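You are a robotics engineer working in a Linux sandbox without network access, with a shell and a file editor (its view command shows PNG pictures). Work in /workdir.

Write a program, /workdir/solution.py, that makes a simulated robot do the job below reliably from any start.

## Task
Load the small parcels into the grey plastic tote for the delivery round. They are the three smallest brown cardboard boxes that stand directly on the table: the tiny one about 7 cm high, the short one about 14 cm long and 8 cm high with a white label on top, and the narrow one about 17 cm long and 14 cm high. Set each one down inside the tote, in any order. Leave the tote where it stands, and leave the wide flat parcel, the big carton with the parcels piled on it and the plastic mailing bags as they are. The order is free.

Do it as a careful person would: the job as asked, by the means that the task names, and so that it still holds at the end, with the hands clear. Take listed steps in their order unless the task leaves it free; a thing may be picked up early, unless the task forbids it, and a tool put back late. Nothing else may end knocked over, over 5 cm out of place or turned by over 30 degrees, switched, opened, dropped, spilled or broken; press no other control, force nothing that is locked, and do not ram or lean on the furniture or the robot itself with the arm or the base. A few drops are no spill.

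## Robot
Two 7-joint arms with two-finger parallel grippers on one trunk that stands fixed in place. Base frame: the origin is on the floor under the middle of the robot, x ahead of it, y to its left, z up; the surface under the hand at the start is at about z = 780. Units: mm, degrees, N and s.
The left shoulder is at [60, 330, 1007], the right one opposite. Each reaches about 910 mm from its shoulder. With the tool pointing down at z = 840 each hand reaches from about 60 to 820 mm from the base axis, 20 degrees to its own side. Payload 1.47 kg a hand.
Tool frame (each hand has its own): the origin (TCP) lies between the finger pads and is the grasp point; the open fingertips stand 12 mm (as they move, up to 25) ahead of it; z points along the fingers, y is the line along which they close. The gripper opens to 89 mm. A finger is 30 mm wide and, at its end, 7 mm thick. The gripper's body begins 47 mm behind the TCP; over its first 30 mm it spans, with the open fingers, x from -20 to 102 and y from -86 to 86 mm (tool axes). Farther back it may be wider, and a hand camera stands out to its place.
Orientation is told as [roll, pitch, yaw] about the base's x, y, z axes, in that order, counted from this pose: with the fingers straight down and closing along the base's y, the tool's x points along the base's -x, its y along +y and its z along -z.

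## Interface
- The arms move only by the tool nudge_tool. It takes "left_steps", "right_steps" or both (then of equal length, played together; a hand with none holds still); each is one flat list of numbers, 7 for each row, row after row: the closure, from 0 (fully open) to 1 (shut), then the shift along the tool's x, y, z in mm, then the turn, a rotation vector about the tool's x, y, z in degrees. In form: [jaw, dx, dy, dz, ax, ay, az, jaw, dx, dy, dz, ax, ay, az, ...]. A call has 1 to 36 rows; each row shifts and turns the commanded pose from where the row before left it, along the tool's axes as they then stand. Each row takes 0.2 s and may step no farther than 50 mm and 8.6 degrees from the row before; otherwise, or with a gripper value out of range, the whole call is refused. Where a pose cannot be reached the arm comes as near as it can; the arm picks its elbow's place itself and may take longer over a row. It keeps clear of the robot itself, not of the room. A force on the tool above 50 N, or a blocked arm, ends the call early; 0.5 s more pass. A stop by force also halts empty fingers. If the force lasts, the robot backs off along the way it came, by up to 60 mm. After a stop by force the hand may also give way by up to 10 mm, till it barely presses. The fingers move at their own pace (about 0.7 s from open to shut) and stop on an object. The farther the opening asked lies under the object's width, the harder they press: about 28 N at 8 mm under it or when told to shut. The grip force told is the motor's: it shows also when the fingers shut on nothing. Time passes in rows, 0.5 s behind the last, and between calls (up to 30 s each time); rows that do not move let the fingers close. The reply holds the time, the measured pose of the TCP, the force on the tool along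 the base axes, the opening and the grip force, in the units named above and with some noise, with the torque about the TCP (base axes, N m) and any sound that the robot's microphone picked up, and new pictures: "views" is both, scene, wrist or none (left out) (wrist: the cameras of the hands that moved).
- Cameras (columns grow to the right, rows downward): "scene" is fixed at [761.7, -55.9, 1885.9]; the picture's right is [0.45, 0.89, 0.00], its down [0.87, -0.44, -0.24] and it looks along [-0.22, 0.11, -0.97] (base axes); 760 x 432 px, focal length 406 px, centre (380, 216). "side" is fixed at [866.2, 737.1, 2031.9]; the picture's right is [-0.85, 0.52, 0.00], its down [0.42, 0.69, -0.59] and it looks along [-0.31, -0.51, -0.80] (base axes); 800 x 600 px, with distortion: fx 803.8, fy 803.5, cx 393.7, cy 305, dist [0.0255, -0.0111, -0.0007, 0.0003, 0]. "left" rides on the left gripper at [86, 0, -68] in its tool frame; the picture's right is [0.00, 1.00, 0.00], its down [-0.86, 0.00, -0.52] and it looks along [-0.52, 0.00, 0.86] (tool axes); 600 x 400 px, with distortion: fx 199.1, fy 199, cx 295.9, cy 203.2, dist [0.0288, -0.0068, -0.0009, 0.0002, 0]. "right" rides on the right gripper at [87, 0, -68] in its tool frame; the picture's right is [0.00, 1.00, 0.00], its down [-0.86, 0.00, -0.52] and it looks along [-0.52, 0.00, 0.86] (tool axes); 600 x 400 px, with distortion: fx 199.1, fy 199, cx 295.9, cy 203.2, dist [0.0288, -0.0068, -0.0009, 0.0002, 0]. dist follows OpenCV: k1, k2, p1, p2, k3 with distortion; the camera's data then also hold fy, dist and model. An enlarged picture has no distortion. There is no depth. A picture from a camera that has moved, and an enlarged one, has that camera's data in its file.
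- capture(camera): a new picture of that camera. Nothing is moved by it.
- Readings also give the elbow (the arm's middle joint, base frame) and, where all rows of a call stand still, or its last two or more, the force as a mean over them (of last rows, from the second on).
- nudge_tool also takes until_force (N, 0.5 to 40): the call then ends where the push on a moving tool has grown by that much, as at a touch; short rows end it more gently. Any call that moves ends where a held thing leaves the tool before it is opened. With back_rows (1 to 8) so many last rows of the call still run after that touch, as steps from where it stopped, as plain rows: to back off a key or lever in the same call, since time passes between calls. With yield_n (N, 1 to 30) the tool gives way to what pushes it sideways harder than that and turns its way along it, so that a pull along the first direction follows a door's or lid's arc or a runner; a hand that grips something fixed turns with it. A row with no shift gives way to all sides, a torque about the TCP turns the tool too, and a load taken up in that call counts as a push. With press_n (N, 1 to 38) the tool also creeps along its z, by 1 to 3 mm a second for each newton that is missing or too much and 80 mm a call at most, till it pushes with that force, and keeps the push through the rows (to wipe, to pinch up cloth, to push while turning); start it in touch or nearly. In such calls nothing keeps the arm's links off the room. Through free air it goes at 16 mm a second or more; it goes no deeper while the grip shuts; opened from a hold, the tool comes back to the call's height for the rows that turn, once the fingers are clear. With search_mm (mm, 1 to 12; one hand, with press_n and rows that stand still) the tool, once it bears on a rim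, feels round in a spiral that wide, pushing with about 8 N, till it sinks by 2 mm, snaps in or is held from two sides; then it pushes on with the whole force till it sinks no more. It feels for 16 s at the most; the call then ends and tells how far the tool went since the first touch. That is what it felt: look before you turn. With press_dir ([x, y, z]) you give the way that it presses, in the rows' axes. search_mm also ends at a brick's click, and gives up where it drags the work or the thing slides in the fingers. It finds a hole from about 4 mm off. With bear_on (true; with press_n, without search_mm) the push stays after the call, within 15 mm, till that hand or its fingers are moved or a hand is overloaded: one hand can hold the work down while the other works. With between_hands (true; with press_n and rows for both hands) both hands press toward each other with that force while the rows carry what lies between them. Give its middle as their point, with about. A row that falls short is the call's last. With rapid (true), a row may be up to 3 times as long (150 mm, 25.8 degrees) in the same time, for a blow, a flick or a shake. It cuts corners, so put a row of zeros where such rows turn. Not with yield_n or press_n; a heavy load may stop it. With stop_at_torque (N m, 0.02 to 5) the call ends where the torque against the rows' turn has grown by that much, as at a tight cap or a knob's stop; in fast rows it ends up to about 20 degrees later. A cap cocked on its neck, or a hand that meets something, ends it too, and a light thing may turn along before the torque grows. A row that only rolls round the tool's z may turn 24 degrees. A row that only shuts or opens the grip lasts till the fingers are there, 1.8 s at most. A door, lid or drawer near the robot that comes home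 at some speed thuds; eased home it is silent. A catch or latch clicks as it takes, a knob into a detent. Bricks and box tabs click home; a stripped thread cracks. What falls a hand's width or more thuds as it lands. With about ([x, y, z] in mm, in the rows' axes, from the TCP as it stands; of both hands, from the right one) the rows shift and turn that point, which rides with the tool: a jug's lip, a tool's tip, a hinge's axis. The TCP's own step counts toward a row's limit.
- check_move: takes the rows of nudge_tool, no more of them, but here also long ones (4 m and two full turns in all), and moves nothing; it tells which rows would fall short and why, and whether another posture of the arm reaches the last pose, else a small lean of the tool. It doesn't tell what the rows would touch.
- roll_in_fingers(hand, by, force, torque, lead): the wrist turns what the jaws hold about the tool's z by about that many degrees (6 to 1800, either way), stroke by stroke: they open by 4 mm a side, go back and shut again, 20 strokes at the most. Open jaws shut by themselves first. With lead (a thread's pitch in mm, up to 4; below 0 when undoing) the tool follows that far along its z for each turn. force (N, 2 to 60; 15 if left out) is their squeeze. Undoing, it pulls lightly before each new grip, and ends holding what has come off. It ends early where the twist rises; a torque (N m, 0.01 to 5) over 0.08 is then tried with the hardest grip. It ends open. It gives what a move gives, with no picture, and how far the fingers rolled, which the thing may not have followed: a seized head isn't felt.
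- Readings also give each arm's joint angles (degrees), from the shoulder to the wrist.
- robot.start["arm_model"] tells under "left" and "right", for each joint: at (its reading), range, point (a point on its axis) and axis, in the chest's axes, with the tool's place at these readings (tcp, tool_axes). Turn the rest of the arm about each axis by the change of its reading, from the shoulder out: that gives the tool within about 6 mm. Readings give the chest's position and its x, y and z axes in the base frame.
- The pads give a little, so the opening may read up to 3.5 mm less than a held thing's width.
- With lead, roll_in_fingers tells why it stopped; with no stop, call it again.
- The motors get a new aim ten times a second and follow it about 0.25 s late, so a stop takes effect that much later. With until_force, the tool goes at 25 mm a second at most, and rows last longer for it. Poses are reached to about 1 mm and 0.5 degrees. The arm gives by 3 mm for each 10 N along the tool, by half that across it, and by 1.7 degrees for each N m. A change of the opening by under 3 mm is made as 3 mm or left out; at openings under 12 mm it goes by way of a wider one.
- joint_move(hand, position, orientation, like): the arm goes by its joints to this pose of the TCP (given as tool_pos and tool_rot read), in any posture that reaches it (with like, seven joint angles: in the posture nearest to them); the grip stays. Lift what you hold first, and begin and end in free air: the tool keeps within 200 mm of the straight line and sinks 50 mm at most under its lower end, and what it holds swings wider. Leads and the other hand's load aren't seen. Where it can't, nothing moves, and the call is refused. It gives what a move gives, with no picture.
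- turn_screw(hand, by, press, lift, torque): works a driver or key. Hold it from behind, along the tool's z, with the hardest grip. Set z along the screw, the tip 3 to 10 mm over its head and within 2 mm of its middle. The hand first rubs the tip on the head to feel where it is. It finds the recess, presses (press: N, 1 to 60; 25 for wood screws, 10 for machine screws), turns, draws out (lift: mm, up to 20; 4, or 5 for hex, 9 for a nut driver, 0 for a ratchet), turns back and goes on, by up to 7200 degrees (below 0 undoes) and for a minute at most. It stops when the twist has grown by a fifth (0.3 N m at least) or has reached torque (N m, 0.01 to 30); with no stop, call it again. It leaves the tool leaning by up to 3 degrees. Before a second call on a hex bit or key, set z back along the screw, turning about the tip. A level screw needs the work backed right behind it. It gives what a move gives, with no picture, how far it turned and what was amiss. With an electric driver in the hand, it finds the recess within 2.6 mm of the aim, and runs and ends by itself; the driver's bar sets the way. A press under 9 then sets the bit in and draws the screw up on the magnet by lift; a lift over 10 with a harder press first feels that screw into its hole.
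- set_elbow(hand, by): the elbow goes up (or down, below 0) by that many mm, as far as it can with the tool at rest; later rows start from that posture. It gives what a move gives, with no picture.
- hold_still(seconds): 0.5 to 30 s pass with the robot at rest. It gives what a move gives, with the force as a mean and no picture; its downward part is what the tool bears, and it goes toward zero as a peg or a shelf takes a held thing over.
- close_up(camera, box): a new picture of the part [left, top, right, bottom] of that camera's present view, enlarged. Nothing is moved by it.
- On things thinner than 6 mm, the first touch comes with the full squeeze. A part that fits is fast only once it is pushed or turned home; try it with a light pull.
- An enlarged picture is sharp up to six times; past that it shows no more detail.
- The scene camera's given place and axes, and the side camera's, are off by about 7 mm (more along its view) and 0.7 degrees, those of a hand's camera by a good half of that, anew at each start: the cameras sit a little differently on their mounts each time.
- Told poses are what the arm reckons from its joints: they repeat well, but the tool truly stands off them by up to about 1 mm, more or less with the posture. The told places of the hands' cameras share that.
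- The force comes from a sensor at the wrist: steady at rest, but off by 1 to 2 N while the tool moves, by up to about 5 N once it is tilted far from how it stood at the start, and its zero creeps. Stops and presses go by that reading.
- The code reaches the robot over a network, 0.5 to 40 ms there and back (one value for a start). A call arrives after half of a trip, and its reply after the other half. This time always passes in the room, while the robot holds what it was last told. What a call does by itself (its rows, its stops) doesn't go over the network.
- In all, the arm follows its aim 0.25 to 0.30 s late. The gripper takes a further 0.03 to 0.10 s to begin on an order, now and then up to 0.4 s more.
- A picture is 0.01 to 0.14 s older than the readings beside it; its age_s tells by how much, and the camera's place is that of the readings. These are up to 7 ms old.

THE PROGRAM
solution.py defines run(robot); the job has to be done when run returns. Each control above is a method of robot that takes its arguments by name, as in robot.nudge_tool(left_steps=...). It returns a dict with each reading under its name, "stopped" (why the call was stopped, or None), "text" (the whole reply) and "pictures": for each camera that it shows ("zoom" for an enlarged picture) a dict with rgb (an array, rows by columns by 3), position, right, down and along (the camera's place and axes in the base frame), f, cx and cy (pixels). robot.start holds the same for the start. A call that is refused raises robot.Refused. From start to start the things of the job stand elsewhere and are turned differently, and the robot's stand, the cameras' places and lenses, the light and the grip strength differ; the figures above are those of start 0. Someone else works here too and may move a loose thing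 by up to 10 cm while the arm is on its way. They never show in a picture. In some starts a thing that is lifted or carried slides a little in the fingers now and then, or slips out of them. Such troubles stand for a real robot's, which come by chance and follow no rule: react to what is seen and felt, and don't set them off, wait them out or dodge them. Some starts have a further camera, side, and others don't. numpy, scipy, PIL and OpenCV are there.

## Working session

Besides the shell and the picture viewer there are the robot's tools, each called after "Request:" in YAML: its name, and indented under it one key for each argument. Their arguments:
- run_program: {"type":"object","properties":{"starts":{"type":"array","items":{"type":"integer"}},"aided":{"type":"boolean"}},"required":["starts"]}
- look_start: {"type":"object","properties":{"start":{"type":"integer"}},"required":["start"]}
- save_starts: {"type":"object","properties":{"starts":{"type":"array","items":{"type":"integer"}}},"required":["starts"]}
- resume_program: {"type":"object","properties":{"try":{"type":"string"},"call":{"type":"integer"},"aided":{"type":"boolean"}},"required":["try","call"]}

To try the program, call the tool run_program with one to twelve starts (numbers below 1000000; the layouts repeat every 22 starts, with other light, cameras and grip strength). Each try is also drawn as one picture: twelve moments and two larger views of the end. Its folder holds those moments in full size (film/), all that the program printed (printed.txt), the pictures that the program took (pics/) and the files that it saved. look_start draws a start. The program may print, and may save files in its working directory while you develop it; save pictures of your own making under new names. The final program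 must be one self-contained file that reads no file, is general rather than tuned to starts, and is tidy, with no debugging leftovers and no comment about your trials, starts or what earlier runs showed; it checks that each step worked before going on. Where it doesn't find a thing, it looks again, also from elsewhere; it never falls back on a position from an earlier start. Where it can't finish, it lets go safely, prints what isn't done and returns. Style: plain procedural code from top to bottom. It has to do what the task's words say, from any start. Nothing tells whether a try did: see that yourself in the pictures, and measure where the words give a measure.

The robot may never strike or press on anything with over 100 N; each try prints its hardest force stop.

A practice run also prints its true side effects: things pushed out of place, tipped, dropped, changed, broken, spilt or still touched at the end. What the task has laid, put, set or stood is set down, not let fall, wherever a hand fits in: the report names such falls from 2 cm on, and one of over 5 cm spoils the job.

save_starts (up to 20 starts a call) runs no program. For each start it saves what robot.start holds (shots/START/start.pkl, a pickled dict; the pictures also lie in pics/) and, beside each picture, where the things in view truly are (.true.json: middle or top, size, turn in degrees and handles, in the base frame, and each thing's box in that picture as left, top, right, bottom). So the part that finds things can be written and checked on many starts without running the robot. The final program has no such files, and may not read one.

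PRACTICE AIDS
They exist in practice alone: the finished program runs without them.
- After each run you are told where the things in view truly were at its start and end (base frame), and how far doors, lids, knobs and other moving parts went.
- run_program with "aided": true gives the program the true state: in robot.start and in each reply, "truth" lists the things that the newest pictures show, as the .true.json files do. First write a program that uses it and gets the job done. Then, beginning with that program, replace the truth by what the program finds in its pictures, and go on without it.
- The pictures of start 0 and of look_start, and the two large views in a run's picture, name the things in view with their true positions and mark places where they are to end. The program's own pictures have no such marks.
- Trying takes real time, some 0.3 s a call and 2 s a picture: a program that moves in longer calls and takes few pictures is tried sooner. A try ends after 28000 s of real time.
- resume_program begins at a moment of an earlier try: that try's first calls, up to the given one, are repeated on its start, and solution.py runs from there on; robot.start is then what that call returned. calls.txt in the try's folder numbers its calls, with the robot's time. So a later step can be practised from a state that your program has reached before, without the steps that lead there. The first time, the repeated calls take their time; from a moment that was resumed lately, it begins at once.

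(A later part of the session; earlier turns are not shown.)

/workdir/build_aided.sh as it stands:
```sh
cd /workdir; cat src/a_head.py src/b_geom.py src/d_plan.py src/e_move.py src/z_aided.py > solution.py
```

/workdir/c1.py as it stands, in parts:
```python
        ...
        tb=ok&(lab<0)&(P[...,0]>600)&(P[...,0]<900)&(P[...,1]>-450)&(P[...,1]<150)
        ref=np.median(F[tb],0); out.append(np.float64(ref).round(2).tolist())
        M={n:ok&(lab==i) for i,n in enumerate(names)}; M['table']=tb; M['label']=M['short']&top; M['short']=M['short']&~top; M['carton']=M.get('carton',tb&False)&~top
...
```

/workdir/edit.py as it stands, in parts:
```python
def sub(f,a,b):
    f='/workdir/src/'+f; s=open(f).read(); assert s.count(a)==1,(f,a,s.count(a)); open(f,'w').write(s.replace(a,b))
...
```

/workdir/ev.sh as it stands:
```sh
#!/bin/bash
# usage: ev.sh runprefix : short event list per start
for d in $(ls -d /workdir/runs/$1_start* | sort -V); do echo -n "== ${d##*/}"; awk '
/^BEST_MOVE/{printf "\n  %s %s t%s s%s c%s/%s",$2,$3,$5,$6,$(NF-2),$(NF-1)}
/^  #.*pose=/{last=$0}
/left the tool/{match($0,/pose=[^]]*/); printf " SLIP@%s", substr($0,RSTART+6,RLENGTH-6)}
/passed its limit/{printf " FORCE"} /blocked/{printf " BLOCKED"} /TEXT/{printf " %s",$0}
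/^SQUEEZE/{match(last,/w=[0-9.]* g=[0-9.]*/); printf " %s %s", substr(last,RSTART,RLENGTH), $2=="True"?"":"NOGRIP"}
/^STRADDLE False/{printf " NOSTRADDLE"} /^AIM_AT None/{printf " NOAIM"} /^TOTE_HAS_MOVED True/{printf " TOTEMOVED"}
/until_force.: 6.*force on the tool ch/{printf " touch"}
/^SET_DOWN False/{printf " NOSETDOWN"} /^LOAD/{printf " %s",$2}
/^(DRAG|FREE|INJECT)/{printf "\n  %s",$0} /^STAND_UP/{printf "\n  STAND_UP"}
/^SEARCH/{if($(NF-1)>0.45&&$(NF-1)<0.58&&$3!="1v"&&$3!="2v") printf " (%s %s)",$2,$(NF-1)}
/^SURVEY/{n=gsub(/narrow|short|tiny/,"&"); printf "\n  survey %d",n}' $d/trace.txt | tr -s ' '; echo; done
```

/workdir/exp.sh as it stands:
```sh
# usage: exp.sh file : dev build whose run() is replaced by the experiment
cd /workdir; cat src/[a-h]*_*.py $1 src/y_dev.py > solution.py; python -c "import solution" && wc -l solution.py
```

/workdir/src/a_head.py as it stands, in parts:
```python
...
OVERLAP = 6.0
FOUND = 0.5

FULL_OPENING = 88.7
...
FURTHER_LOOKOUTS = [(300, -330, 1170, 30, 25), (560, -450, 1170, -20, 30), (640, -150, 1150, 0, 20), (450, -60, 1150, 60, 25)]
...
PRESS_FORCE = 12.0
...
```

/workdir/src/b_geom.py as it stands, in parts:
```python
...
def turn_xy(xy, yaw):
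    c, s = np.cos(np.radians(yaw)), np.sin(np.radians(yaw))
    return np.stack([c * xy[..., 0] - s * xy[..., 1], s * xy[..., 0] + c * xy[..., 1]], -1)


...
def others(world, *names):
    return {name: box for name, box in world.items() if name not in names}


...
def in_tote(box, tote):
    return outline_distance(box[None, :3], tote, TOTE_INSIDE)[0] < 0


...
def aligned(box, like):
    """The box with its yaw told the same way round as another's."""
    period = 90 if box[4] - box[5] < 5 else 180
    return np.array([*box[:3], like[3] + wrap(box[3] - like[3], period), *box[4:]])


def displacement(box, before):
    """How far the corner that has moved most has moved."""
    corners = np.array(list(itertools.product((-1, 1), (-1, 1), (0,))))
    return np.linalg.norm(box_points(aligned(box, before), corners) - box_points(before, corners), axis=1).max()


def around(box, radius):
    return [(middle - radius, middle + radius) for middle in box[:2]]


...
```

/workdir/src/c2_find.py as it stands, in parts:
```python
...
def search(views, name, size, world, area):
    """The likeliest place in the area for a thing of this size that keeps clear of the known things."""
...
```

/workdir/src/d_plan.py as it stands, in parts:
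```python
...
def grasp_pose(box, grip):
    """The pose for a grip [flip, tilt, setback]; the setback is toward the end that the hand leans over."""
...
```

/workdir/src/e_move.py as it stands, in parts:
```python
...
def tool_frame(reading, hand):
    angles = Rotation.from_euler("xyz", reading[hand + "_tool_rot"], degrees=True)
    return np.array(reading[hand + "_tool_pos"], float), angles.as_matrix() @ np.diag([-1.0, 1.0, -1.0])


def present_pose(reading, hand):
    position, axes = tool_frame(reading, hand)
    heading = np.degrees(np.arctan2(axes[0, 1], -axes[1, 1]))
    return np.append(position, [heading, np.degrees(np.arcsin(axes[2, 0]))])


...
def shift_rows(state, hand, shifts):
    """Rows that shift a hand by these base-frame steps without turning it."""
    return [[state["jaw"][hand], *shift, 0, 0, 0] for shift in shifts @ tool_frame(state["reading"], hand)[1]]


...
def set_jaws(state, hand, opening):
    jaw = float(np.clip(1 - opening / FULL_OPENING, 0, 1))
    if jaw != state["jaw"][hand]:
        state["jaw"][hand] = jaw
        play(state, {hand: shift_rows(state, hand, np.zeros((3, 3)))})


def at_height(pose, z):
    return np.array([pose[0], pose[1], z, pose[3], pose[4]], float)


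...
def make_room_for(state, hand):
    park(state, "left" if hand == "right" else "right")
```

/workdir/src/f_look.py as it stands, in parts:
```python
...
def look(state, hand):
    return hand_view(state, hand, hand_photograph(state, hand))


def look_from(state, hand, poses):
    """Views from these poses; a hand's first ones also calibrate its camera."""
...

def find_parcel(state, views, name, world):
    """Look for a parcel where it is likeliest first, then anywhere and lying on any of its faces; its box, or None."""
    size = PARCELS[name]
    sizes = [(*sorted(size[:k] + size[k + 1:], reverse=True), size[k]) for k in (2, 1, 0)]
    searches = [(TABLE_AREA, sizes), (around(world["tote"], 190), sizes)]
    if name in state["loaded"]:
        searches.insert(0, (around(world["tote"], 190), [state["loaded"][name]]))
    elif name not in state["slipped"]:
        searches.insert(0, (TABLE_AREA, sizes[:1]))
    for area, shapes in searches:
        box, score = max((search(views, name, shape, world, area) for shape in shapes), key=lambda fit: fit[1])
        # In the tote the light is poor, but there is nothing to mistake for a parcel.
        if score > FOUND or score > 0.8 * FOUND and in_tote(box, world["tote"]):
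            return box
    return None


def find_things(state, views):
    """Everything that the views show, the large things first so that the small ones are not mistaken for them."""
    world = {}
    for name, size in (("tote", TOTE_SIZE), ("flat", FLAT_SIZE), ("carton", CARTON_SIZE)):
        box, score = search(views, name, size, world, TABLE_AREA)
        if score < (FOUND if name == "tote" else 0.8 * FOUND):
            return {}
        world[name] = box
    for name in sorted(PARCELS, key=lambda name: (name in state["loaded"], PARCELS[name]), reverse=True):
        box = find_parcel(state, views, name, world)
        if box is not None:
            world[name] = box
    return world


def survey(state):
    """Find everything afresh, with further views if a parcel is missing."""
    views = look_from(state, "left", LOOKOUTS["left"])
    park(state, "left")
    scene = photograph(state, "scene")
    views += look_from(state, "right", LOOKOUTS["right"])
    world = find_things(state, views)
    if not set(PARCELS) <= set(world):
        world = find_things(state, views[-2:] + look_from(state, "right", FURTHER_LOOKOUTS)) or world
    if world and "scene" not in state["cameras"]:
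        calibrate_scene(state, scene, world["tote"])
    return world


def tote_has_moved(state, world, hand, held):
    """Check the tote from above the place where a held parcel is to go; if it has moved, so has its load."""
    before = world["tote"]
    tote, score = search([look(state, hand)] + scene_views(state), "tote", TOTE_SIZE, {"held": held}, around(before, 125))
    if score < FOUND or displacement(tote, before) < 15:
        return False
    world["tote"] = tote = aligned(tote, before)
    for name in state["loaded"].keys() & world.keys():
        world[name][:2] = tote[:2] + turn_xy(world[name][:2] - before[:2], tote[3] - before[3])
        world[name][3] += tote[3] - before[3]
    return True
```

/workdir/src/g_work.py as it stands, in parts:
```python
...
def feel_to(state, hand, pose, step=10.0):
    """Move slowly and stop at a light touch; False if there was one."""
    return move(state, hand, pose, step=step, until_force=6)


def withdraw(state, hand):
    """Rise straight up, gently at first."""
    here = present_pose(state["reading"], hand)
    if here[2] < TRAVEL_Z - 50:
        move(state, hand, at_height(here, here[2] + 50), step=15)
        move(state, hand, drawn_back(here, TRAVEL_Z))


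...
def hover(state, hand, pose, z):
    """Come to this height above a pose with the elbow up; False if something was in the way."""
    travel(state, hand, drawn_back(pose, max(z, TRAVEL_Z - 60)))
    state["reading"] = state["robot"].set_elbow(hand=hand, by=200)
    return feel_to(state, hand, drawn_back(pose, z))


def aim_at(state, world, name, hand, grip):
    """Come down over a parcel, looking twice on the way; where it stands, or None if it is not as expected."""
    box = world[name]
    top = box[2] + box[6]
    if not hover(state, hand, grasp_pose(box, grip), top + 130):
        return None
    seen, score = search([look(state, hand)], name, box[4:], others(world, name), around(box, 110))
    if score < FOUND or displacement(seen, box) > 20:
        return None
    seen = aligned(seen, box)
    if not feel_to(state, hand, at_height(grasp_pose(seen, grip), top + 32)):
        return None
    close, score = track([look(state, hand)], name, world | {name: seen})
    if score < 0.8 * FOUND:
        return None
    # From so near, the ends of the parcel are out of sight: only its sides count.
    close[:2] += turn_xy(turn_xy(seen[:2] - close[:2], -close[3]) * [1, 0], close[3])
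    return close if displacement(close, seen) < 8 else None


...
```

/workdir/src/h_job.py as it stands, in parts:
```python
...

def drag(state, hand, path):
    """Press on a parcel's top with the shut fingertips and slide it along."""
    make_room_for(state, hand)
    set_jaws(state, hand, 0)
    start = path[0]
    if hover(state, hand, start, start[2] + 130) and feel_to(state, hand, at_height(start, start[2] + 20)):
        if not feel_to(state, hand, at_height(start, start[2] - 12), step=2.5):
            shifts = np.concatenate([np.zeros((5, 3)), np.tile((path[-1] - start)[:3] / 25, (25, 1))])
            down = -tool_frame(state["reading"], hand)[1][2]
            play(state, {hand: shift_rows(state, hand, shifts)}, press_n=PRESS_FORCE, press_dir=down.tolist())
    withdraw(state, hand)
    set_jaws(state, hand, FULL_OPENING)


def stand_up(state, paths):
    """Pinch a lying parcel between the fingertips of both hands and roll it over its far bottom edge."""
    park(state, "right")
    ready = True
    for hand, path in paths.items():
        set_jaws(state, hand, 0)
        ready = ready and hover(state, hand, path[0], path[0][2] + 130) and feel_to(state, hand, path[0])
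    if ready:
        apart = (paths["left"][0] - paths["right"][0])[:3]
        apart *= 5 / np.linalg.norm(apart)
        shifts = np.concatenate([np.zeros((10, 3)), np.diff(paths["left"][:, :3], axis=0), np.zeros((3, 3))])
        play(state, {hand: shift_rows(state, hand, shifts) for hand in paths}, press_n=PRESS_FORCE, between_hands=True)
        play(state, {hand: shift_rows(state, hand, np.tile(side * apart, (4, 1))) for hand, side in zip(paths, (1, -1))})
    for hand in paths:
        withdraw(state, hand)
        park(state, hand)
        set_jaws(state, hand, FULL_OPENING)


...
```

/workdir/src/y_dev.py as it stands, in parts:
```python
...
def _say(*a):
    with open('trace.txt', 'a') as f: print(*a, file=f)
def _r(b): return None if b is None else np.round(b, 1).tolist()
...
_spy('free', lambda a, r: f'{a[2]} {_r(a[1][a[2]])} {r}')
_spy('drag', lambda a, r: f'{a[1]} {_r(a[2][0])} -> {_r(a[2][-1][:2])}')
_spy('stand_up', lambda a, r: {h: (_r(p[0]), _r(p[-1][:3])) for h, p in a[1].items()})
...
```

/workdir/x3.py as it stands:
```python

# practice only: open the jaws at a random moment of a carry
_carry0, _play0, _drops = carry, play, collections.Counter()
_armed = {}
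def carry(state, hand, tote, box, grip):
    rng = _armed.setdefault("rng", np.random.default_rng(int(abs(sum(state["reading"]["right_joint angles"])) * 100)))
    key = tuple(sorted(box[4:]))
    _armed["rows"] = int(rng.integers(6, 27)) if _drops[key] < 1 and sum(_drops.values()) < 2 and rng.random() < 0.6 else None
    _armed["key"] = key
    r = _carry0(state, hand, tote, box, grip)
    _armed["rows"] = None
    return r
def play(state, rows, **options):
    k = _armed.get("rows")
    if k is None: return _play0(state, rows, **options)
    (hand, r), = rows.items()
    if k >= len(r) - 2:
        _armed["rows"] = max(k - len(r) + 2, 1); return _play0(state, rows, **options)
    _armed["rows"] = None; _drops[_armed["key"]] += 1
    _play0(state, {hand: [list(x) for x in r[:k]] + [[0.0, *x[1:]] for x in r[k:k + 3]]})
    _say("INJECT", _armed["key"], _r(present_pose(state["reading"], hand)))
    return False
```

View /workdir/v.png

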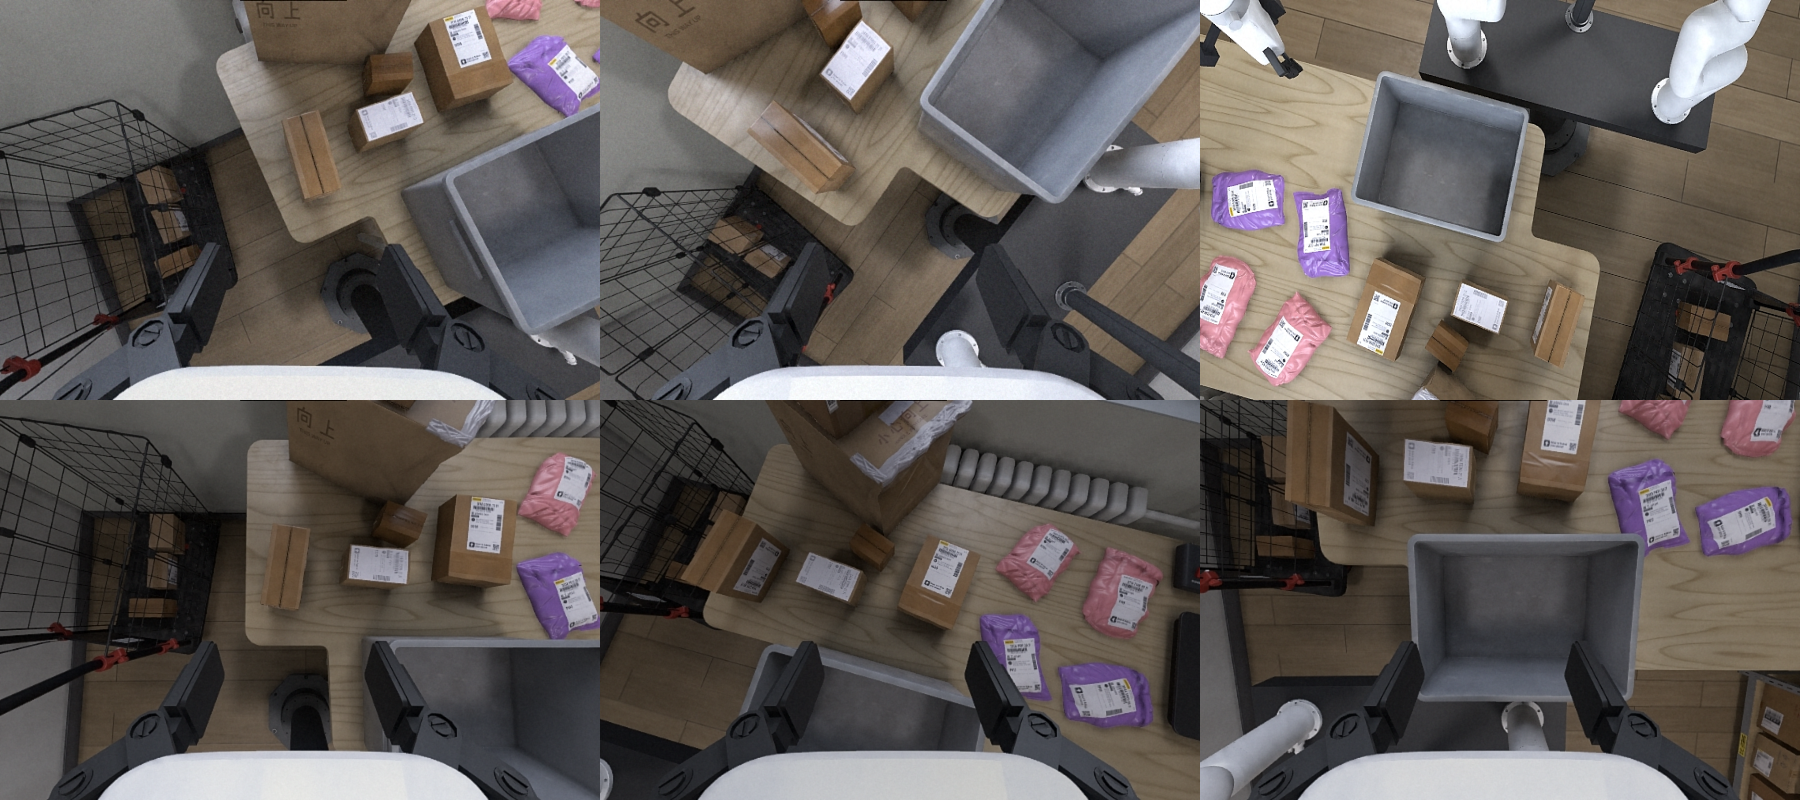

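```bash
cd /workdir && python - <<'E'
from edit import *
sub('a_head.py','FOUND = 0.5\n','FOUND, FAINT = 0.5, 0.4\n')
sub('f_look.py','def find_parcel(state, views, name, world):','def find_parcel(state, views, name, world, enough):')
sub('f_look.py','''if score > FOUND or score > 0.8 * FOUND and in_tote(box, world["tote"]):''','''if score > FOUND or score > FAINT and in_tote(box, world["tote"]):''')
sub('f_look.py','''    for area, shapes in searches:
        box, score = max((search(views, name, shape, world, area) for shape in shapes), key=lambda fit: fit[1])
''','''    best = (None, enough)
    for area, shapes in searches:
        box, score = max((search(views, name, shape, world, area) for shape in shapes), key=lambda fit: fit[1])
''')
sub('f_look.py','''            return box
    return None
''','''            return box
        best = max(best, (box, score), key=lambda fit: fit[1])
    return best[0]
''')
sub('f_look.py','def find_things(state, views):','def find_things(state, views, enough):')
sub('f_look.py','''(FOUND if name == "tote" else 0.8 * FOUND)''','''(enough if name == "tote" else 0.8 * enough)''')
sub('f_look.py','find_parcel(state, views, name, world)\n','find_parcel(state, views, name, world, enough)\n')
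sub('f_look.py','world = find_things(state, views)\n','world = find_things(state, views, FOUND)\n')
sub('f_look.py','''look_from(state, "right", FURTHER_LOOKOUTS)) or world''','''look_from(state, "right", FURTHER_LOOKOUTS), FAINT) or world''')
sub('f_look.py','''def tote_has_moved(''','''def confirm(state, world, name, hand, enough):
    """Look for a parcel from just above it; where it stands, or None if it is not about where it was."""
    box = world[name]
    seen, score = search([look(state, hand)], name, box[4:], others(world, name), around(box, 110))
    return aligned(seen, box) if score > enough and displacement(seen, box) < 20 else None


def tote_has_moved(''')
sub('g_work.py','''    box = world[name]
    top = box[2] + box[6]
    if not hover(state, hand, grasp_pose(box, grip), top + 130):
        return None
    seen, score = search([look(state, hand)], name, box[4:], others(world, name), around(box, 110))
    if score < FOUND or displacement(seen, box) > 20:
        return None
    seen = aligned(seen, box)
    if not feel_to(state, hand, at_height(grasp_pose(seen, grip), top + 32)):
        return None
''','''    top = world[name][2] + world[name][6]
    if not hover(state, hand, grasp_pose(world[name], grip), top + 130):
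        return None
    seen = confirm(state, world, name, hand, FOUND)
    if seen is None or not feel_to(state, hand, at_height(grasp_pose(seen, grip), top + 32)):
        return None
''')
sub('g_work.py','score < 0.8 * FOUND','score < FAINT')
s=open('/workdir/src/h_job.py').read()
a,b=s.index('def drag('),s.index('def stand_up(')
s=s[:a]+'''def drag(state, world, name, hand, path):
    """Press on a parcel's top with the shut fingertips and slide it along."""
    make_room_for(state, hand)
    start = path[0]
    if hover(state, hand, start, start[2] + 110) and confirm(state, world, name, hand, FAINT) is not None:
        set_jaws(state, hand, 0)
        feel_to(state, hand, at_height(start, start[2] + 45))
        touched = not feel_to(state, hand, at_height(start, start[2] - 12), step=3)
        if touched and present_pose(state["reading"], hand)[2] < start[2] + 35:
            shifts = np.concatenate([np.zeros((5, 3)), np.tile((path[-1] - start)[:3] / 25, (25, 1))])
            down = -tool_frame(state["reading"], hand)[1][2]
            play(state, {hand: shift_rows(state, hand, shifts)}, press_n=PRESS_FORCE, press_dir=down.tolist())
    withdraw(state, hand)
    set_jaws(state, hand, FULL_OPENING)


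'''+s[b:]
s=s.replace("drag(state, hand, path)\n    return","drag(state, world, name, hand, path)\n    return")
open('/workdir/src/h_job.py','w').write(s)
sub('y_dev.py',"f'{a[1]} {_r(a[2][0])} -> {_r(a[2][-1][:2])}'","f'{a[3]} {_r(a[4][0])} -> {_r(a[4][-1][:2])}'")
E
sed -e 's/rng.integers(6, 27)/rng.integers(12, 29)/; s/sum(_drops.values()) < 2 and rng.random() < 0.6/sum(_drops.values()) < 3 and rng.random() < 0.7/' x3.py > x4.py
cat >> x4.py <<'E'
# practice only: a wrong belief stands in for a thing that was moved
_survey0, _n = survey, []
def survey(state):
    world = _survey0(state)
    rng = np.random.default_rng(int(abs(sum(state["robot"].start["right_joint angles"])) * 100))
    if not _n:
        _n.append(1)
        name = rng.choice(["tote", "tote", "tiny", "short", "narrow"])
        d = turn_xy(np.array([rng.uniform(30, 95), 0]), rng.uniform(0, 360)); a = rng.uniform(-15, 15)
        world[name][:2] += d; world[name][3] += a
        _say("INJECT belief", name, _r(d), round(a))
    return world
E
./exp.sh x4.py
```

```text
1173 solution.py
```

Request:
run_program:
  starts: [59,60,62,63,64,65,66,67,68,69,70,71]

```text
start 59: the program ran to its end; ended at 537 s after 176 calls; force stops 0; side effects: parcel ink was dropped, not set down; parcel clips was dropped, not set down; short parcel was let fall 2 cm into its place; picture: runs/014_start59/film.png
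truly, at the start (base frame, mm): narrow parcel middle [598.0, 190.0, 849.0], turned 96.0 degrees; tote top [414.0, -250.0, 784.0], turned -90.0 degrees; short parcel middle [698.0, -10.0, 822.0], turned 109.0 degrees; tiny parcel middle [685.0, -154.0, 813.0], turned 143.0 degrees; tote box middle [414.0, -250.0, 870.0], turned -90.0 degrees
truly, at the end (base frame, mm): narrow parcel middle [362.0, -165.0, 853.0], turned 93.0 degrees; tote top [400.0, -247.0, 784.0], turned -87.0 degrees; short parcel middle [367.0, -333.0, 826.0], turned 92.0 degrees; tiny parcel middle [438.0, -244.0, 817.0], turned 3.0 degrees
All three parcels are set down in the tote.

start 60: the program ran to its end; ended at 503 s after 169 calls; force stops 0; side effects: none; picture: runs/014_start60/film.png
truly, at the start (base frame, mm): narrow parcel middle [650.0, 77.0, 849.0], turned -152.0 degrees; tote top [363.0, -159.0, 784.0], turned 88.0 degrees; short parcel middle [673.0, -222.0, 822.0], turned -84.0 degrees; tiny parcel middle [822.0, -198.0, 813.0], turned -111.0 degrees; tote box middle [363.0, -159.0, 870.0], turned 88.0 degrees; wide flat parcel middle [776.0, -385.0, 811.0], turned -98.0 degrees; mailing bag middle [647.0, -625.0, 795.0], turned -70.0 degrees
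truly, at the end (base frame, mm): narrow parcel middle [404.0, -99.0, 853.0], turned 178.0 degrees; tote top [363.0, -159.0, 784.0], turned 88.0 degrees; short parcel middle [361.0, -229.0, 826.0], turned -92.0 degrees; tiny parcel middle [308.0, -72.0, 818.0], turned -2.0 degrees
All three parcels are set down in the tote.

start 62: the program ran to its end; ended at 252 s after 88 calls; force stops 0; side effects: none; picture: runs/014_start62/film.png
truly, at the start (base frame, mm): narrow parcel middle [592.0, 31.0, 849.0], turned 103.0 degrees; tote top [350.0, -300.0, 784.0], turned -90.0 degrees; short parcel middle [628.0, -100.0, 822.0], turned -105.0 degrees; tiny parcel middle [712.0, -229.0, 813.0], turned -149.0 degrees; tote box middle [350.0, -300.0, 870.0], turned -90.0 degrees
truly, at the end (base frame, mm): narrow parcel middle [390.0, -370.0, 853.0], turned 0.0 degrees; tote top [350.0, -300.0, 784.0], turned -90.0 degrees; short parcel middle [316.0, -228.0, 826.0], turned -90.0 degrees; tiny parcel middle [293.0, -385.0, 817.0], turned 179.0 degrees
All three parcels are set down in the tote.

start 63: the program ran to its end; ended at 498 s after 169 calls; force stops 0; side effects: parcel clips was dropped, not set down; short parcel was let fall 26 cm into its place; picture: runs/014_start63/film.png
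truly, at the start (base frame, mm): narrow parcel middle [508.0, 121.0, 849.0], turned -161.0 degrees; tote top [378.0, -260.0, 784.0], turned 109.0 degrees; short parcel middle [699.0, -60.0, 822.0], turned -163.0 degrees; tiny parcel middle [822.0, -198.0, 813.0], turned -111.0 degrees; tote box middle [378.0, -260.0, 870.0], turned 109.0 degrees; wide flat parcel middle [776.0, -385.0, 811.0], turned -98.0 degrees
truly, at the end (base frame, mm): narrow parcel middle [386.0, -169.0, 853.0], turned -161.0 degrees; tote top [378.0, -260.0, 784.0], turned 109.0 degrees; short parcel middle [369.0, -339.0, 826.0], turned 109.0 degrees; tiny parcel middle [303.0, -220.0, 817.0], turned -162.0 degrees
All three parcels are set down in the tote.

start 64: the program ran to its end; ended at 328 s after 113 calls; force stops 0; side effects: none; picture: runs/014_start64/film.png
truly, at the start (base frame, mm): narrow parcel middle [655.0, 176.0, 849.0], turned -141.0 degrees; tote top [400.0, -200.0, 784.0], turned -90.0 degrees; short parcel middle [668.0, -132.0, 822.0], turned 82.0 degrees; tiny parcel middle [822.0, -98.0, 813.0], turned -111.0 degrees; tote box middle [400.0, -200.0, 870.0], turned -90.0 degrees; right elastic cord middle [426.0, 781.0, 744.0]
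truly, at the end (base frame, mm): narrow parcel middle [366.0, -187.0, 853.0], turned 90.0 degrees; tote top [400.0, -200.0, 784.0], turned -90.0 degrees; short parcel middle [353.0, -284.0, 826.0], turned 90.0 degrees; tiny parcel middle [366.0, -79.0, 817.0], turned -90.0 degrees
All three parcels are set down in the tote.

start 65: the program ran to its end; ended at 338 s after 114 calls; force stops 0; side effects: none; picture: runs/014_start65/film.png
truly, at the start (base frame, mm): narrow parcel middle [501.0, 114.0, 849.0], turned -16.0 degrees; tote top [350.0, -300.0, 784.0], turned -90.0 degrees; short parcel middle [594.0, -88.0, 822.0], turned -2.0 degrees; tiny parcel middle [720.0, -93.0, 813.0], turned -60.0 degrees; tote box middle [350.0, -300.0, 870.0], turned -90.0 degrees
truly, at the end (base frame, mm): narrow parcel middle [328.0, -359.0, 853.0], turned -91.0 degrees; tote top [350.0, -300.0, 784.0], turned -90.0 degrees; short parcel middle [389.0, -217.0, 826.0], turned -1.0 degrees; tiny parcel middle [295.0, -216.0, 834.0], turned 29.0 degrees
All three parcels are set down in the tote.

start 66: the program ran to its end; ended at 854 s after 273 calls; force stops 0; side effects: parcel flask was dropped, not set down; parcel ink was dropped, not set down; picture: runs/014_start66/film.png
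truly, at the start (base frame, mm): narrow parcel middle [683.0, 187.0, 849.0], turned 94.0 degrees; tote top [400.0, -250.0, 784.0], turned -90.0 degrees; short parcel middle [658.0, -91.0, 822.0], turned -73.0 degrees; tiny parcel middle [822.0, -148.0, 813.0], turned -111.0 degrees; tote box middle [400.0, -250.0, 870.0], turned -90.0 degrees; right elastic cord middle [426.0, 731.0, 744.0]
truly, at the end (base frame, mm): narrow parcel middle [706.0, -21.0, 820.0], turned 116.0 degrees; tote top [400.0, -250.0, 784.0], turned -90.0 degrees; short parcel middle [415.0, -333.0, 825.0], turned -2.0 degrees; tiny parcel middle [436.0, -142.0, 817.0], turned -90.0 degrees
Not done: the narrow parcel is not seen in the tote.

start 67: the program ran to its end; ended at 336 s after 116 calls; force stops 0; side effects: none; picture: runs/014_start67/film.png
truly, at the start (base frame, mm): narrow parcel middle [581.0, 231.0, 849.0], turned -138.0 degrees; tote top [400.0, -200.0, 784.0], turned -90.0 degrees; short parcel middle [730.0, 10.0, 822.0], turned -101.0 degrees; tiny parcel middle [653.0, -120.0, 813.0], turned -169.0 degrees; tote box middle [400.0, -200.0, 870.0], turned -90.0 degrees
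truly, at the end (base frame, mm): narrow parcel middle [437.0, -128.0, 853.0], turned -179.0 degrees; tote top [400.0, -200.0, 784.0], turned -90.0 degrees; short parcel middle [398.0, -274.0, 826.0], turned -90.0 degrees; tiny parcel middle [342.0, -141.0, 817.0], turned -180.0 degrees
All three parcels are set down in the tote.

start 68: the program ran to its end; ended at 423 s after 141 calls; force stops 0; side effects: none; picture: runs/014_start68/film.png
truly, at the start (base frame, mm): narrow parcel middle [614.0, 140.0, 849.0], turned 93.0 degrees; tote top [411.0, -343.0, 784.0], turned 2.0 degrees; short parcel middle [467.0, -72.0, 822.0], turned 77.0 degrees; tiny parcel middle [822.0, -198.0, 813.0], turned -111.0 degrees; tote box middle [411.0, -343.0, 870.0], turned 2.0 degrees; right elastic cord middle [426.0, 682.0, 744.0]
truly, at the end (base frame, mm): narrow parcel middle [424.0, -306.0, 868.0], turned 91.0 degrees; tote top [411.0, -343.0, 784.0], turned 2.0 degrees; short parcel middle [304.0, -402.0, 826.0], turned 18.0 degrees; tiny parcel middle [497.0, -412.0, 817.0], turned -86.0 degrees; tote box middle [411.0, -343.0, 870.0], turned 2.0 degrees
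All three parcels are set down in the tote.

start 69: the program ran to its end; ended at 884 s after 303 calls; force stops 0; side effects: parcel flask was dropped, not set down; parcel clips was dropped, not set down; narrow parcel was let fall 24 cm into its place; short parcel was let fall 24 cm into its place; tiny parcel was let fall 3 cm into its place; picture: runs/014_start69/film.png
truly, at the start (base frame, mm): narrow parcel middle [584.0, 130.0, 849.0], turned -76.0 degrees; tote top [400.0, -200.0, 784.0], turned -90.0 degrees; short parcel middle [647.0, -25.0, 822.0], turned 49.0 degrees; tiny parcel middle [822.0, -98.0, 813.0], turned -111.0 degrees; tote box middle [400.0, -200.0, 870.0], turned -90.0 degrees; right elastic cord middle [426.0, 781.0, 744.0]; wide flat parcel middle [776.0, -285.0, 811.0], turned -98.0 degrees
truly, at the end (base frame, mm): narrow parcel middle [329.0, -228.0, 866.0], turned -86.0 degrees; tote top [388.0, -197.0, 784.0], turned -87.0 degrees; short parcel middle [338.0, -341.0, 826.0], turned 94.0 degrees; tiny parcel middle [346.0, -99.0, 817.0], turned -179.0 degrees
Not done: the narrow parcel fell into the tote and was not set down again.

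start 70: the program ran to its end; ended at 497 s after 167 calls; force stops 0; side effects: none; picture: runs/014_start70/film.png
truly, at the start (base frame, mm): narrow parcel middle [527.0, 175.0, 849.0], turned 163.0 degrees; tote top [376.0, -171.0, 784.0], turned 81.0 degrees; short parcel middle [758.0, 16.0, 822.0], turned -90.0 degrees; tiny parcel middle [776.0, -130.0, 813.0], turned 29.0 degrees; tote box middle [376.0, -171.0, 870.0], turned 81.0 degrees; wide flat parcel middle [776.0, -285.0, 811.0], turned -98.0 degrees
truly, at the end (base frame, mm): narrow parcel middle [387.0, -259.0, 853.0], turned -98.0 degrees; tote top [377.0, -172.0, 784.0], turned 81.0 degrees; short parcel middle [436.0, -95.0, 826.0], turned -98.0 degrees; tiny parcel middle [340.0, -166.0, 817.0], turned 172.0 degrees
All three parcels are set down in the tote.

start 71: the program ran to its end; ended at 717 s after 254 calls; force stops 0; side effects: parcel ink was dropped, not set down; tiny parcel was let fall 25 cm into its place; picture: runs/014_start71/film.png
truly, at the start (base frame, mm): narrow parcel middle [598.0, 156.0, 849.0], turned -48.0 degrees; tote top [400.0, -200.0, 784.0], turned -90.0 degrees; short parcel middle [655.0, -49.0, 822.0], turned -65.0 degrees; tiny parcel middle [822.0, -98.0, 813.0], turned -111.0 degrees; tote box middle [400.0, -200.0, 870.0], turned -90.0 degrees
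truly, at the end (base frame, mm): narrow parcel middle [409.0, -189.0, 853.0], turned -89.0 degrees; tote top [395.0, -199.0, 784.0], turned -89.0 degrees; short parcel middle [350.0, -285.0, 826.0], turned -89.0 degrees; tiny parcel middle [419.0, -77.0, 817.0], turned -89.0 degrees
All three parcels are set down in the tote.
```

```bash
cd /workdir; ./ev.sh 014 | sed -E 's/np.float64//g; s/ TEXT \[.heard: thud.\]/ thud/g' | cut -c1-190
```

```text
== 014_start59
 survey 3
 tiny right t0.0, s0.0] c1.0/8.1 w=68.0 g=17.2 thud
 INJECT ((66.0), (68.0), (100.0)) [355.0, -165.0, 1084.3, 0.2, -0.1] False (tiny 0.46)
 survey 3
 tiny left t10.0, s18.0] c6.0/12.1 w=68.3 g=16.8 SLIP@454.5, -150.6, 950.7, 171.4, 10.0 False (tiny 0.47)
 survey 3
 tiny left t15.0, s9.0] c4.9/11.0 w=68.3 g=16.8 True
 short right t5.0, s0.0] c3.1/4.4 w=81.3 g=15.5 thud
 INJECT ((83.0), (85.0), (142.0)) [591.6, -102.0, 1103.5, 18.8, 5.2] False
 survey 3
 short right t0.0, s-12.8] c10.0/12.1 w=81.6 g=15.3 TOTEMOVED
 short right t0.0, s-12.8] c8.3/10.4 True
 narrow left t0.0, s0.0] c2.1/2.1 w=79.9 g=16.6 True
 survey 3
== 014_start60
 survey 3
 short right t0.0, s0.0] c0.3/10.1 w=81.6 g=12.1 True
 tiny right t30.0, s27.0] c7.6/9.8 w=68.1 g=19.2 thud
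 INJECT ((66.0), (68.0), (100.0)) [596.0, -223.3, 1094.6, 103.9, 30.9] False
 survey 3
 tiny right t0.0, s0.0] c1.1/7.6 w=68.1 g=16.5 SLIP@680.3, -207.8, 967.4, -80.7, 0.0 False
 survey 3
 tiny right t0.0, s0.0] c1.1/7.6 w=68.4 g=16.3 SLIP@696.8, -206.1, 1083.5, -82.8, 0.1 False
 survey 3
 tiny right t0.0, s0.0] c1.1/7.5 w=66.9 g=18.1 True
 narrow left t0.0, s0.0] c6.5/6.5 w=80.1 g=17.1 True (tiny 0.56)
 survey 3
== 014_start62 (carton 0.53)
 survey 3
 tiny right t0.0, s0.0] c1.3/13.1 w=68.0 g=18.2 True
 short right t0.0, s0.0] c0.1/5.8 w=81.2 g=16.4 True
 narrow right t0.0, s0.0] c5.3/5.3 w=80.0 g=17.0 True (carton 0.53)
 survey 3
== 014_start63
 survey 3
 tiny right t30.0, s27.0] c6.7/10.9 w=67.9 g=16.9 SLIP@811.0, -225.9, 989.7, 68.8, 31.8 False (tiny 0.48)
 survey 3
 tiny right t35.0, s0.0] c3.6/7.8 w=67.9 g=16.1 SLIP@583.9, -232.7, 1095.8, 80.9, 35.0 thud
 INJECT ((66.0), (68.0), (100.0)) [583.9, -232.7, 1095.8, 80.9, 35.0] False (tiny 0.53)
 survey 3
 short right t0.0, s0.0] c1.5/9.2 w=81.2 g=16.2 thud
 INJECT ((83.0), (85.0), (142.0)) [358.8, -355.0, 1101.5, 18.3, 0.1] False (tiny 0.55)
 survey 3
 tiny right t0.0, s0.0] c1.3/8.0 w=68.4 g=16.9 True
 short right t0.0, s0.0] c0.2/3.0 w=82.1 g=10.2 True
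 narrow right t0.0, s0.0] c2.9/2.9 w=80.3 g=16.5 True (narrow 0.57)
 survey 3
== 014_start64
 survey 3
 short right t0.0, s12.8] c1.9/12.5 w=81.5 g=14.2 True
 tiny right t35.0, s27.0] c7.7/9.8 w=68.0 g=18.0 True
 narrow left t0.0, s0.0] c1.8/1.8 w=80.0 g=17.1 thud
 INJECT ((80.0), (139.0), (168.0)) [601.9, -29.0, 1157.5, -114.8, 2.0] False (narrow 0.56)
 survey 3
 narrow left t5.0, s15.1] c2.8/2.8 w=80.0 g=16.8 True (tiny 0.56)
 survey 3
== 014_start65
 survey 3
 tiny right t0.0, s0.0] c1.3/8.9 w=68.5 g=18.3 thud
 INJECT ((66.0), (68.0), (100.0)) [551.8, -131.1, 1083.4, -21.5, 0.3] False
 survey 3
 short right t5.0, s12.8] c2.9/5.7 w=81.9 g=11.8 True
 tiny right t0.0, s0.0] c1.2/1.3 w=66.4 g=18.1 True
 narrow right t0.0, s0.0] c0.1/0.1 w=80.0 g=16.2 True
 survey 3
== 014_start66
 survey 3
 tiny right t30.0, s27.0] c7.8/11.9 w=68.0 g=18.4 thud
 INJECT ((66.0), (68.0), (100.0)) [476.4, -299.5, 1094.4, -67.0, 30.0] False (tiny 0.47)
 survey 3
 tiny right t0.0, s0.0] c1.0/9.7 w=68.0 g=16.4 True
 short right t0.0, s0.0] c1.3/6.9 w=81.5 g=13.7 
 INJECT ((83.0), (85.0), (142.0)) [413.0, -333.2, 1101.4, 0.0, 0.2] False
 survey 3
 short right t0.0, s0.0] c1.7/6.7 touch w=83.6 g=13.8 True
 narrow left t0.0, s0.0] c3.3/3.3 w=80.0 g=16.8 thud
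 INJECT ((80.0), (139.0), (168.0)) [610.6, -46.0, 1156.8, 2.1, 12.4] False (narrow 0.47)
 survey 3 touch
 DRAG left [699.8, 37.9, 888.0, 330.0, 15.0] -> [695.0, -31.9] 0.4s
 FREE narrow [692.9, 41.9, 780.0, 41.0, 168.0, 139.0, 80.0] True 2.5s
 survey 3 touch
 DRAG right [696.6, -17.2, 888.0, 60.0, 15.0] -> [683.9, 15.5] 0.5s
 FREE narrow [692.6, -24.1, 780.0, 43.7, 168.0, 139.0, 80.0] True 3.1s
 survey 3 touch
 DRAG right [688.5, 9.1, 888.0, 60.0, 15.0] -> [702.8, -22.8] 0.5s
 FREE narrow [684.5, 2.2, 780.0, 46.7, 168.0, 139.0, 80.0] True 2.6s
 survey 3 touch
 DRAG right [702.8, -17.9, 888.0, 60.0, 15.0] -> [670.8, -3.6] 0.6s
 FREE narrow [698.8, -24.8, 780.0, 43.5, 168.0, 139.0, 80.0] True 3.2s
 survey 3 touch
 DRAG right [678.7, -4.9, 888.0, 60.0, 15.0] -> [710.9, -18.6] 0.4s
 FREE narrow [674.7, -11.8, 780.0, 44.3, 168.0, 139.0, 80.0] True 2.6s
 survey 3
 survey 3
== 014_start67
 survey 3
 tiny right t0.0, s0.0] c1.0/8.8 w=67.9 g=18.9 SLIP@650.5, -120.6, 1037.4, 11.3, -0.3 thud False
 survey 3
 tiny right t0.0, s0.0] c1.0/9.2 w=68.2 g=16.7 True
 short left t15.0, s0.0] c1.2/3.8 w=81.9 g=14.0 True
 narrow left t0.0, s0.0] c2.5/2.5 w=80.5 g=16.6 True
 survey 3
== 014_start68
 survey 3
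 short right t0.0, s0.0] c0.2/10.3 w=81.8 g=16.8 True
 tiny right t30.0, s27.0] c6.9/10.1 w=68.1 g=18.3 thud
 INJECT ((66.0), (68.0), (100.0)) [610.1, -222.6, 1094.5, 85.0, 30.1] False (tiny 0.47)
 survey 3
 tiny right t0.0, s-18.0] c3.5/6.6 w=68.8 g=21.7 True
 narrow right t15.0, s0.0] c2.9/2.9 w=79.9 g=16.6 
 INJECT ((80.0), (139.0), (168.0)) [479.6, -302.9, 1162.5, 2.1, 15.3] False (short 0.57) (narrow 0.52)
 survey 3
 narrow right t0.0, s-12.5] c2.8/2.8 w=80.3 g=16.4 True
 survey 3
== 014_start69
 survey 3
 tiny right t35.0, s27.0] c8.7/11.4 w=68.1 g=18.2 SLIP@812.2, -123.0, 983.8, 68.3, 35.8 False
 survey 3
 tiny right t30.0, s9.0] c4.5/7.2 w=68.1 g=16.3 thud
 INJECT ((66.0), (68.0), (100.0)) [546.4, -137.3, 1095.9, 19.9, 30.2] False
 survey 3
 short right t0.0, s25.6] c3.8/11.8 w=82.4 g=14.0 thud
 INJECT ((83.0), (85.0), (142.0)) [350.4, -281.2, 1104.6, -0.1, 0.0] False (short 0.51)
 survey 3
 tiny right t0.0, s-27.0] c5.1/58.4 w=68.1 g=16.5 TOTEMOVED
 tiny right t0.0, s-27.0] c1.6/64.8 touch False (short 0.50)
 survey 3
 short right t0.0, s12.8] c73.7/94.4 w=81.1 g=14.5 True
 narrow left t0.0, s0.0] c15.8/15.8 w=80.1 g=16.5 
 INJECT ((80.0), (139.0), (168.0)) [388.5, -206.7, 1157.1, 2.1, 4.5] False (short 0.57) (narrow 0.46)
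 survey 3 touch
 DRAG right [310.0, -218.6, 889.0, 0.0, 0.0] -> [380.0, -218.4] 0.3s
 FREE narrow [310.0, -218.6, 784.0, 0.2, 168.0, 139.0, 80.0] True 0.6s (short 0.55) (narrow 0.47)
 survey 3 touch
 DRAG right [309.7, -216.8, 889.0, 0.0, 0.0] -> [379.7, -216.6] 0.4s
 FREE narrow [309.7, -216.8, 784.0, 0.2, 168.0, 139.0, 80.0] True 0.7s (short 0.54) (narrow 0.47)
 survey 3 touch
 DRAG right [309.2, -216.5, 889.0, 0.0, 0.0] -> [379.2, -216.7] 0.4s
 FREE narrow [309.2, -216.5, 784.0, -0.2, 168.0, 139.0, 80.0] True 1.0s (short 0.54) (narrow 0.48)
 survey 3 touch
 DRAG right [309.4, -217.3, 889.0, 0.0, 0.0] -> [374.1, -190.7] 0.3s
 FREE narrow [309.4, -217.3, 784.0, -0.1, 168.0, 139.0, 80.0] True 0.9s (short 0.57)
 survey 3
 DRAG right [310.2, -199.6, 893.2, 300.0, -30.0] -> [430.1, -196.7] 0.4s
 FREE narrow [310.4, -200.0, 784.0, 1.4, 168.0, 139.0, 80.0] True 0.5s (short 0.57)
 survey 3 (short 0.55) (narrow 0.48)
 survey 3
== 014_start70
 survey 3
 tiny right t10.0, s0.0] c4.5/12.5 w=68.1 g=18.0 SLIP@776.1, -130.2, 1086.0, 28.9, 22.3 thud False (tiny 0.47)
 survey 3
 tiny right t15.0, s0.0] c2.5/9.9 w=68.1 g=18.6 SLIP@735.3, -126.0, 1091.2, 56.9, 22.2 thud
 INJECT ((66.0), (68.0), (100.0)) [735.3, -126.0, 1091.2, 56.9, 22.2] False
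 survey 3
 tiny right t15.0, s0.0] c2.5/9.9 w=68.1 g=18.6 True
 short right t25.0, s0.0] c3.1/4.9 w=81.6 g=12.2 True
 narrow left t0.0, s0.0] c1.8/1.8 w=80.3 g=18.4 thud
 INJECT ((80.0), (139.0), (168.0)) [329.4, -248.3, 1157.1, -8.9, 5.5] False (narrow 0.57)
 survey 3
 narrow left t10.0, s15.1] c6.7/6.7 w=80.1 g=18.8 True
 survey 3
== 014_start71
 survey 3
 short right t0.0, s0.0] c1.3/11.2 w=81.8 g=11.7 True
 tiny right t40.0, s27.0] c7.3/9.7 w=68.1 g=19.0 SLIP@812.0, -121.7, 1007.9, 68.4, 40.1 False
 survey 3
 tiny right t40.0, s0.0] c5.4/7.8 w=68.1 g=16.5 SLIP@810.8, -151.2, 958.8, 73.8, 40.2 False
 survey 3 touch
 DRAG right [828.1, -122.0, 877.2, 180.0, -30.0] -> [679.6, -20.3] 0.4s
 FREE tiny [827.6, -122.0, 780.0, 78.1, 100.0, 66.0, 68.0] True 1.0s (tiny 0.50)
 survey 3
 tiny right t0.0, s0.0] c0.6/7.2 w=68.1 g=16.4 SLIP@677.5, -23.6, 980.8, -102.4, -1.1 False (tiny 0.51)
 survey 3
 tiny right t0.0, s0.0] c0.6/7.3 w=68.1 g=16.7 SLIP@678.6, -24.4, 1013.2, -102.8, -2.7 thud False (tiny 0.51)
 survey 3
 tiny right t0.0, s0.0] c0.6/7.3 w=68.1 g=16.6 thud
 INJECT ((66.0), (68.0), (100.0)) [359.8, -93.3, 1086.3, -88.9, -0.2] False (tiny 0.49)
 survey 3
 tiny left t0.0, s-18.0] c2.0/4.4 w=68.1 g=16.2 True
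 narrow left t0.0, s0.0] c2.2/2.2 w=79.9 g=16.6 True
 survey 3
```

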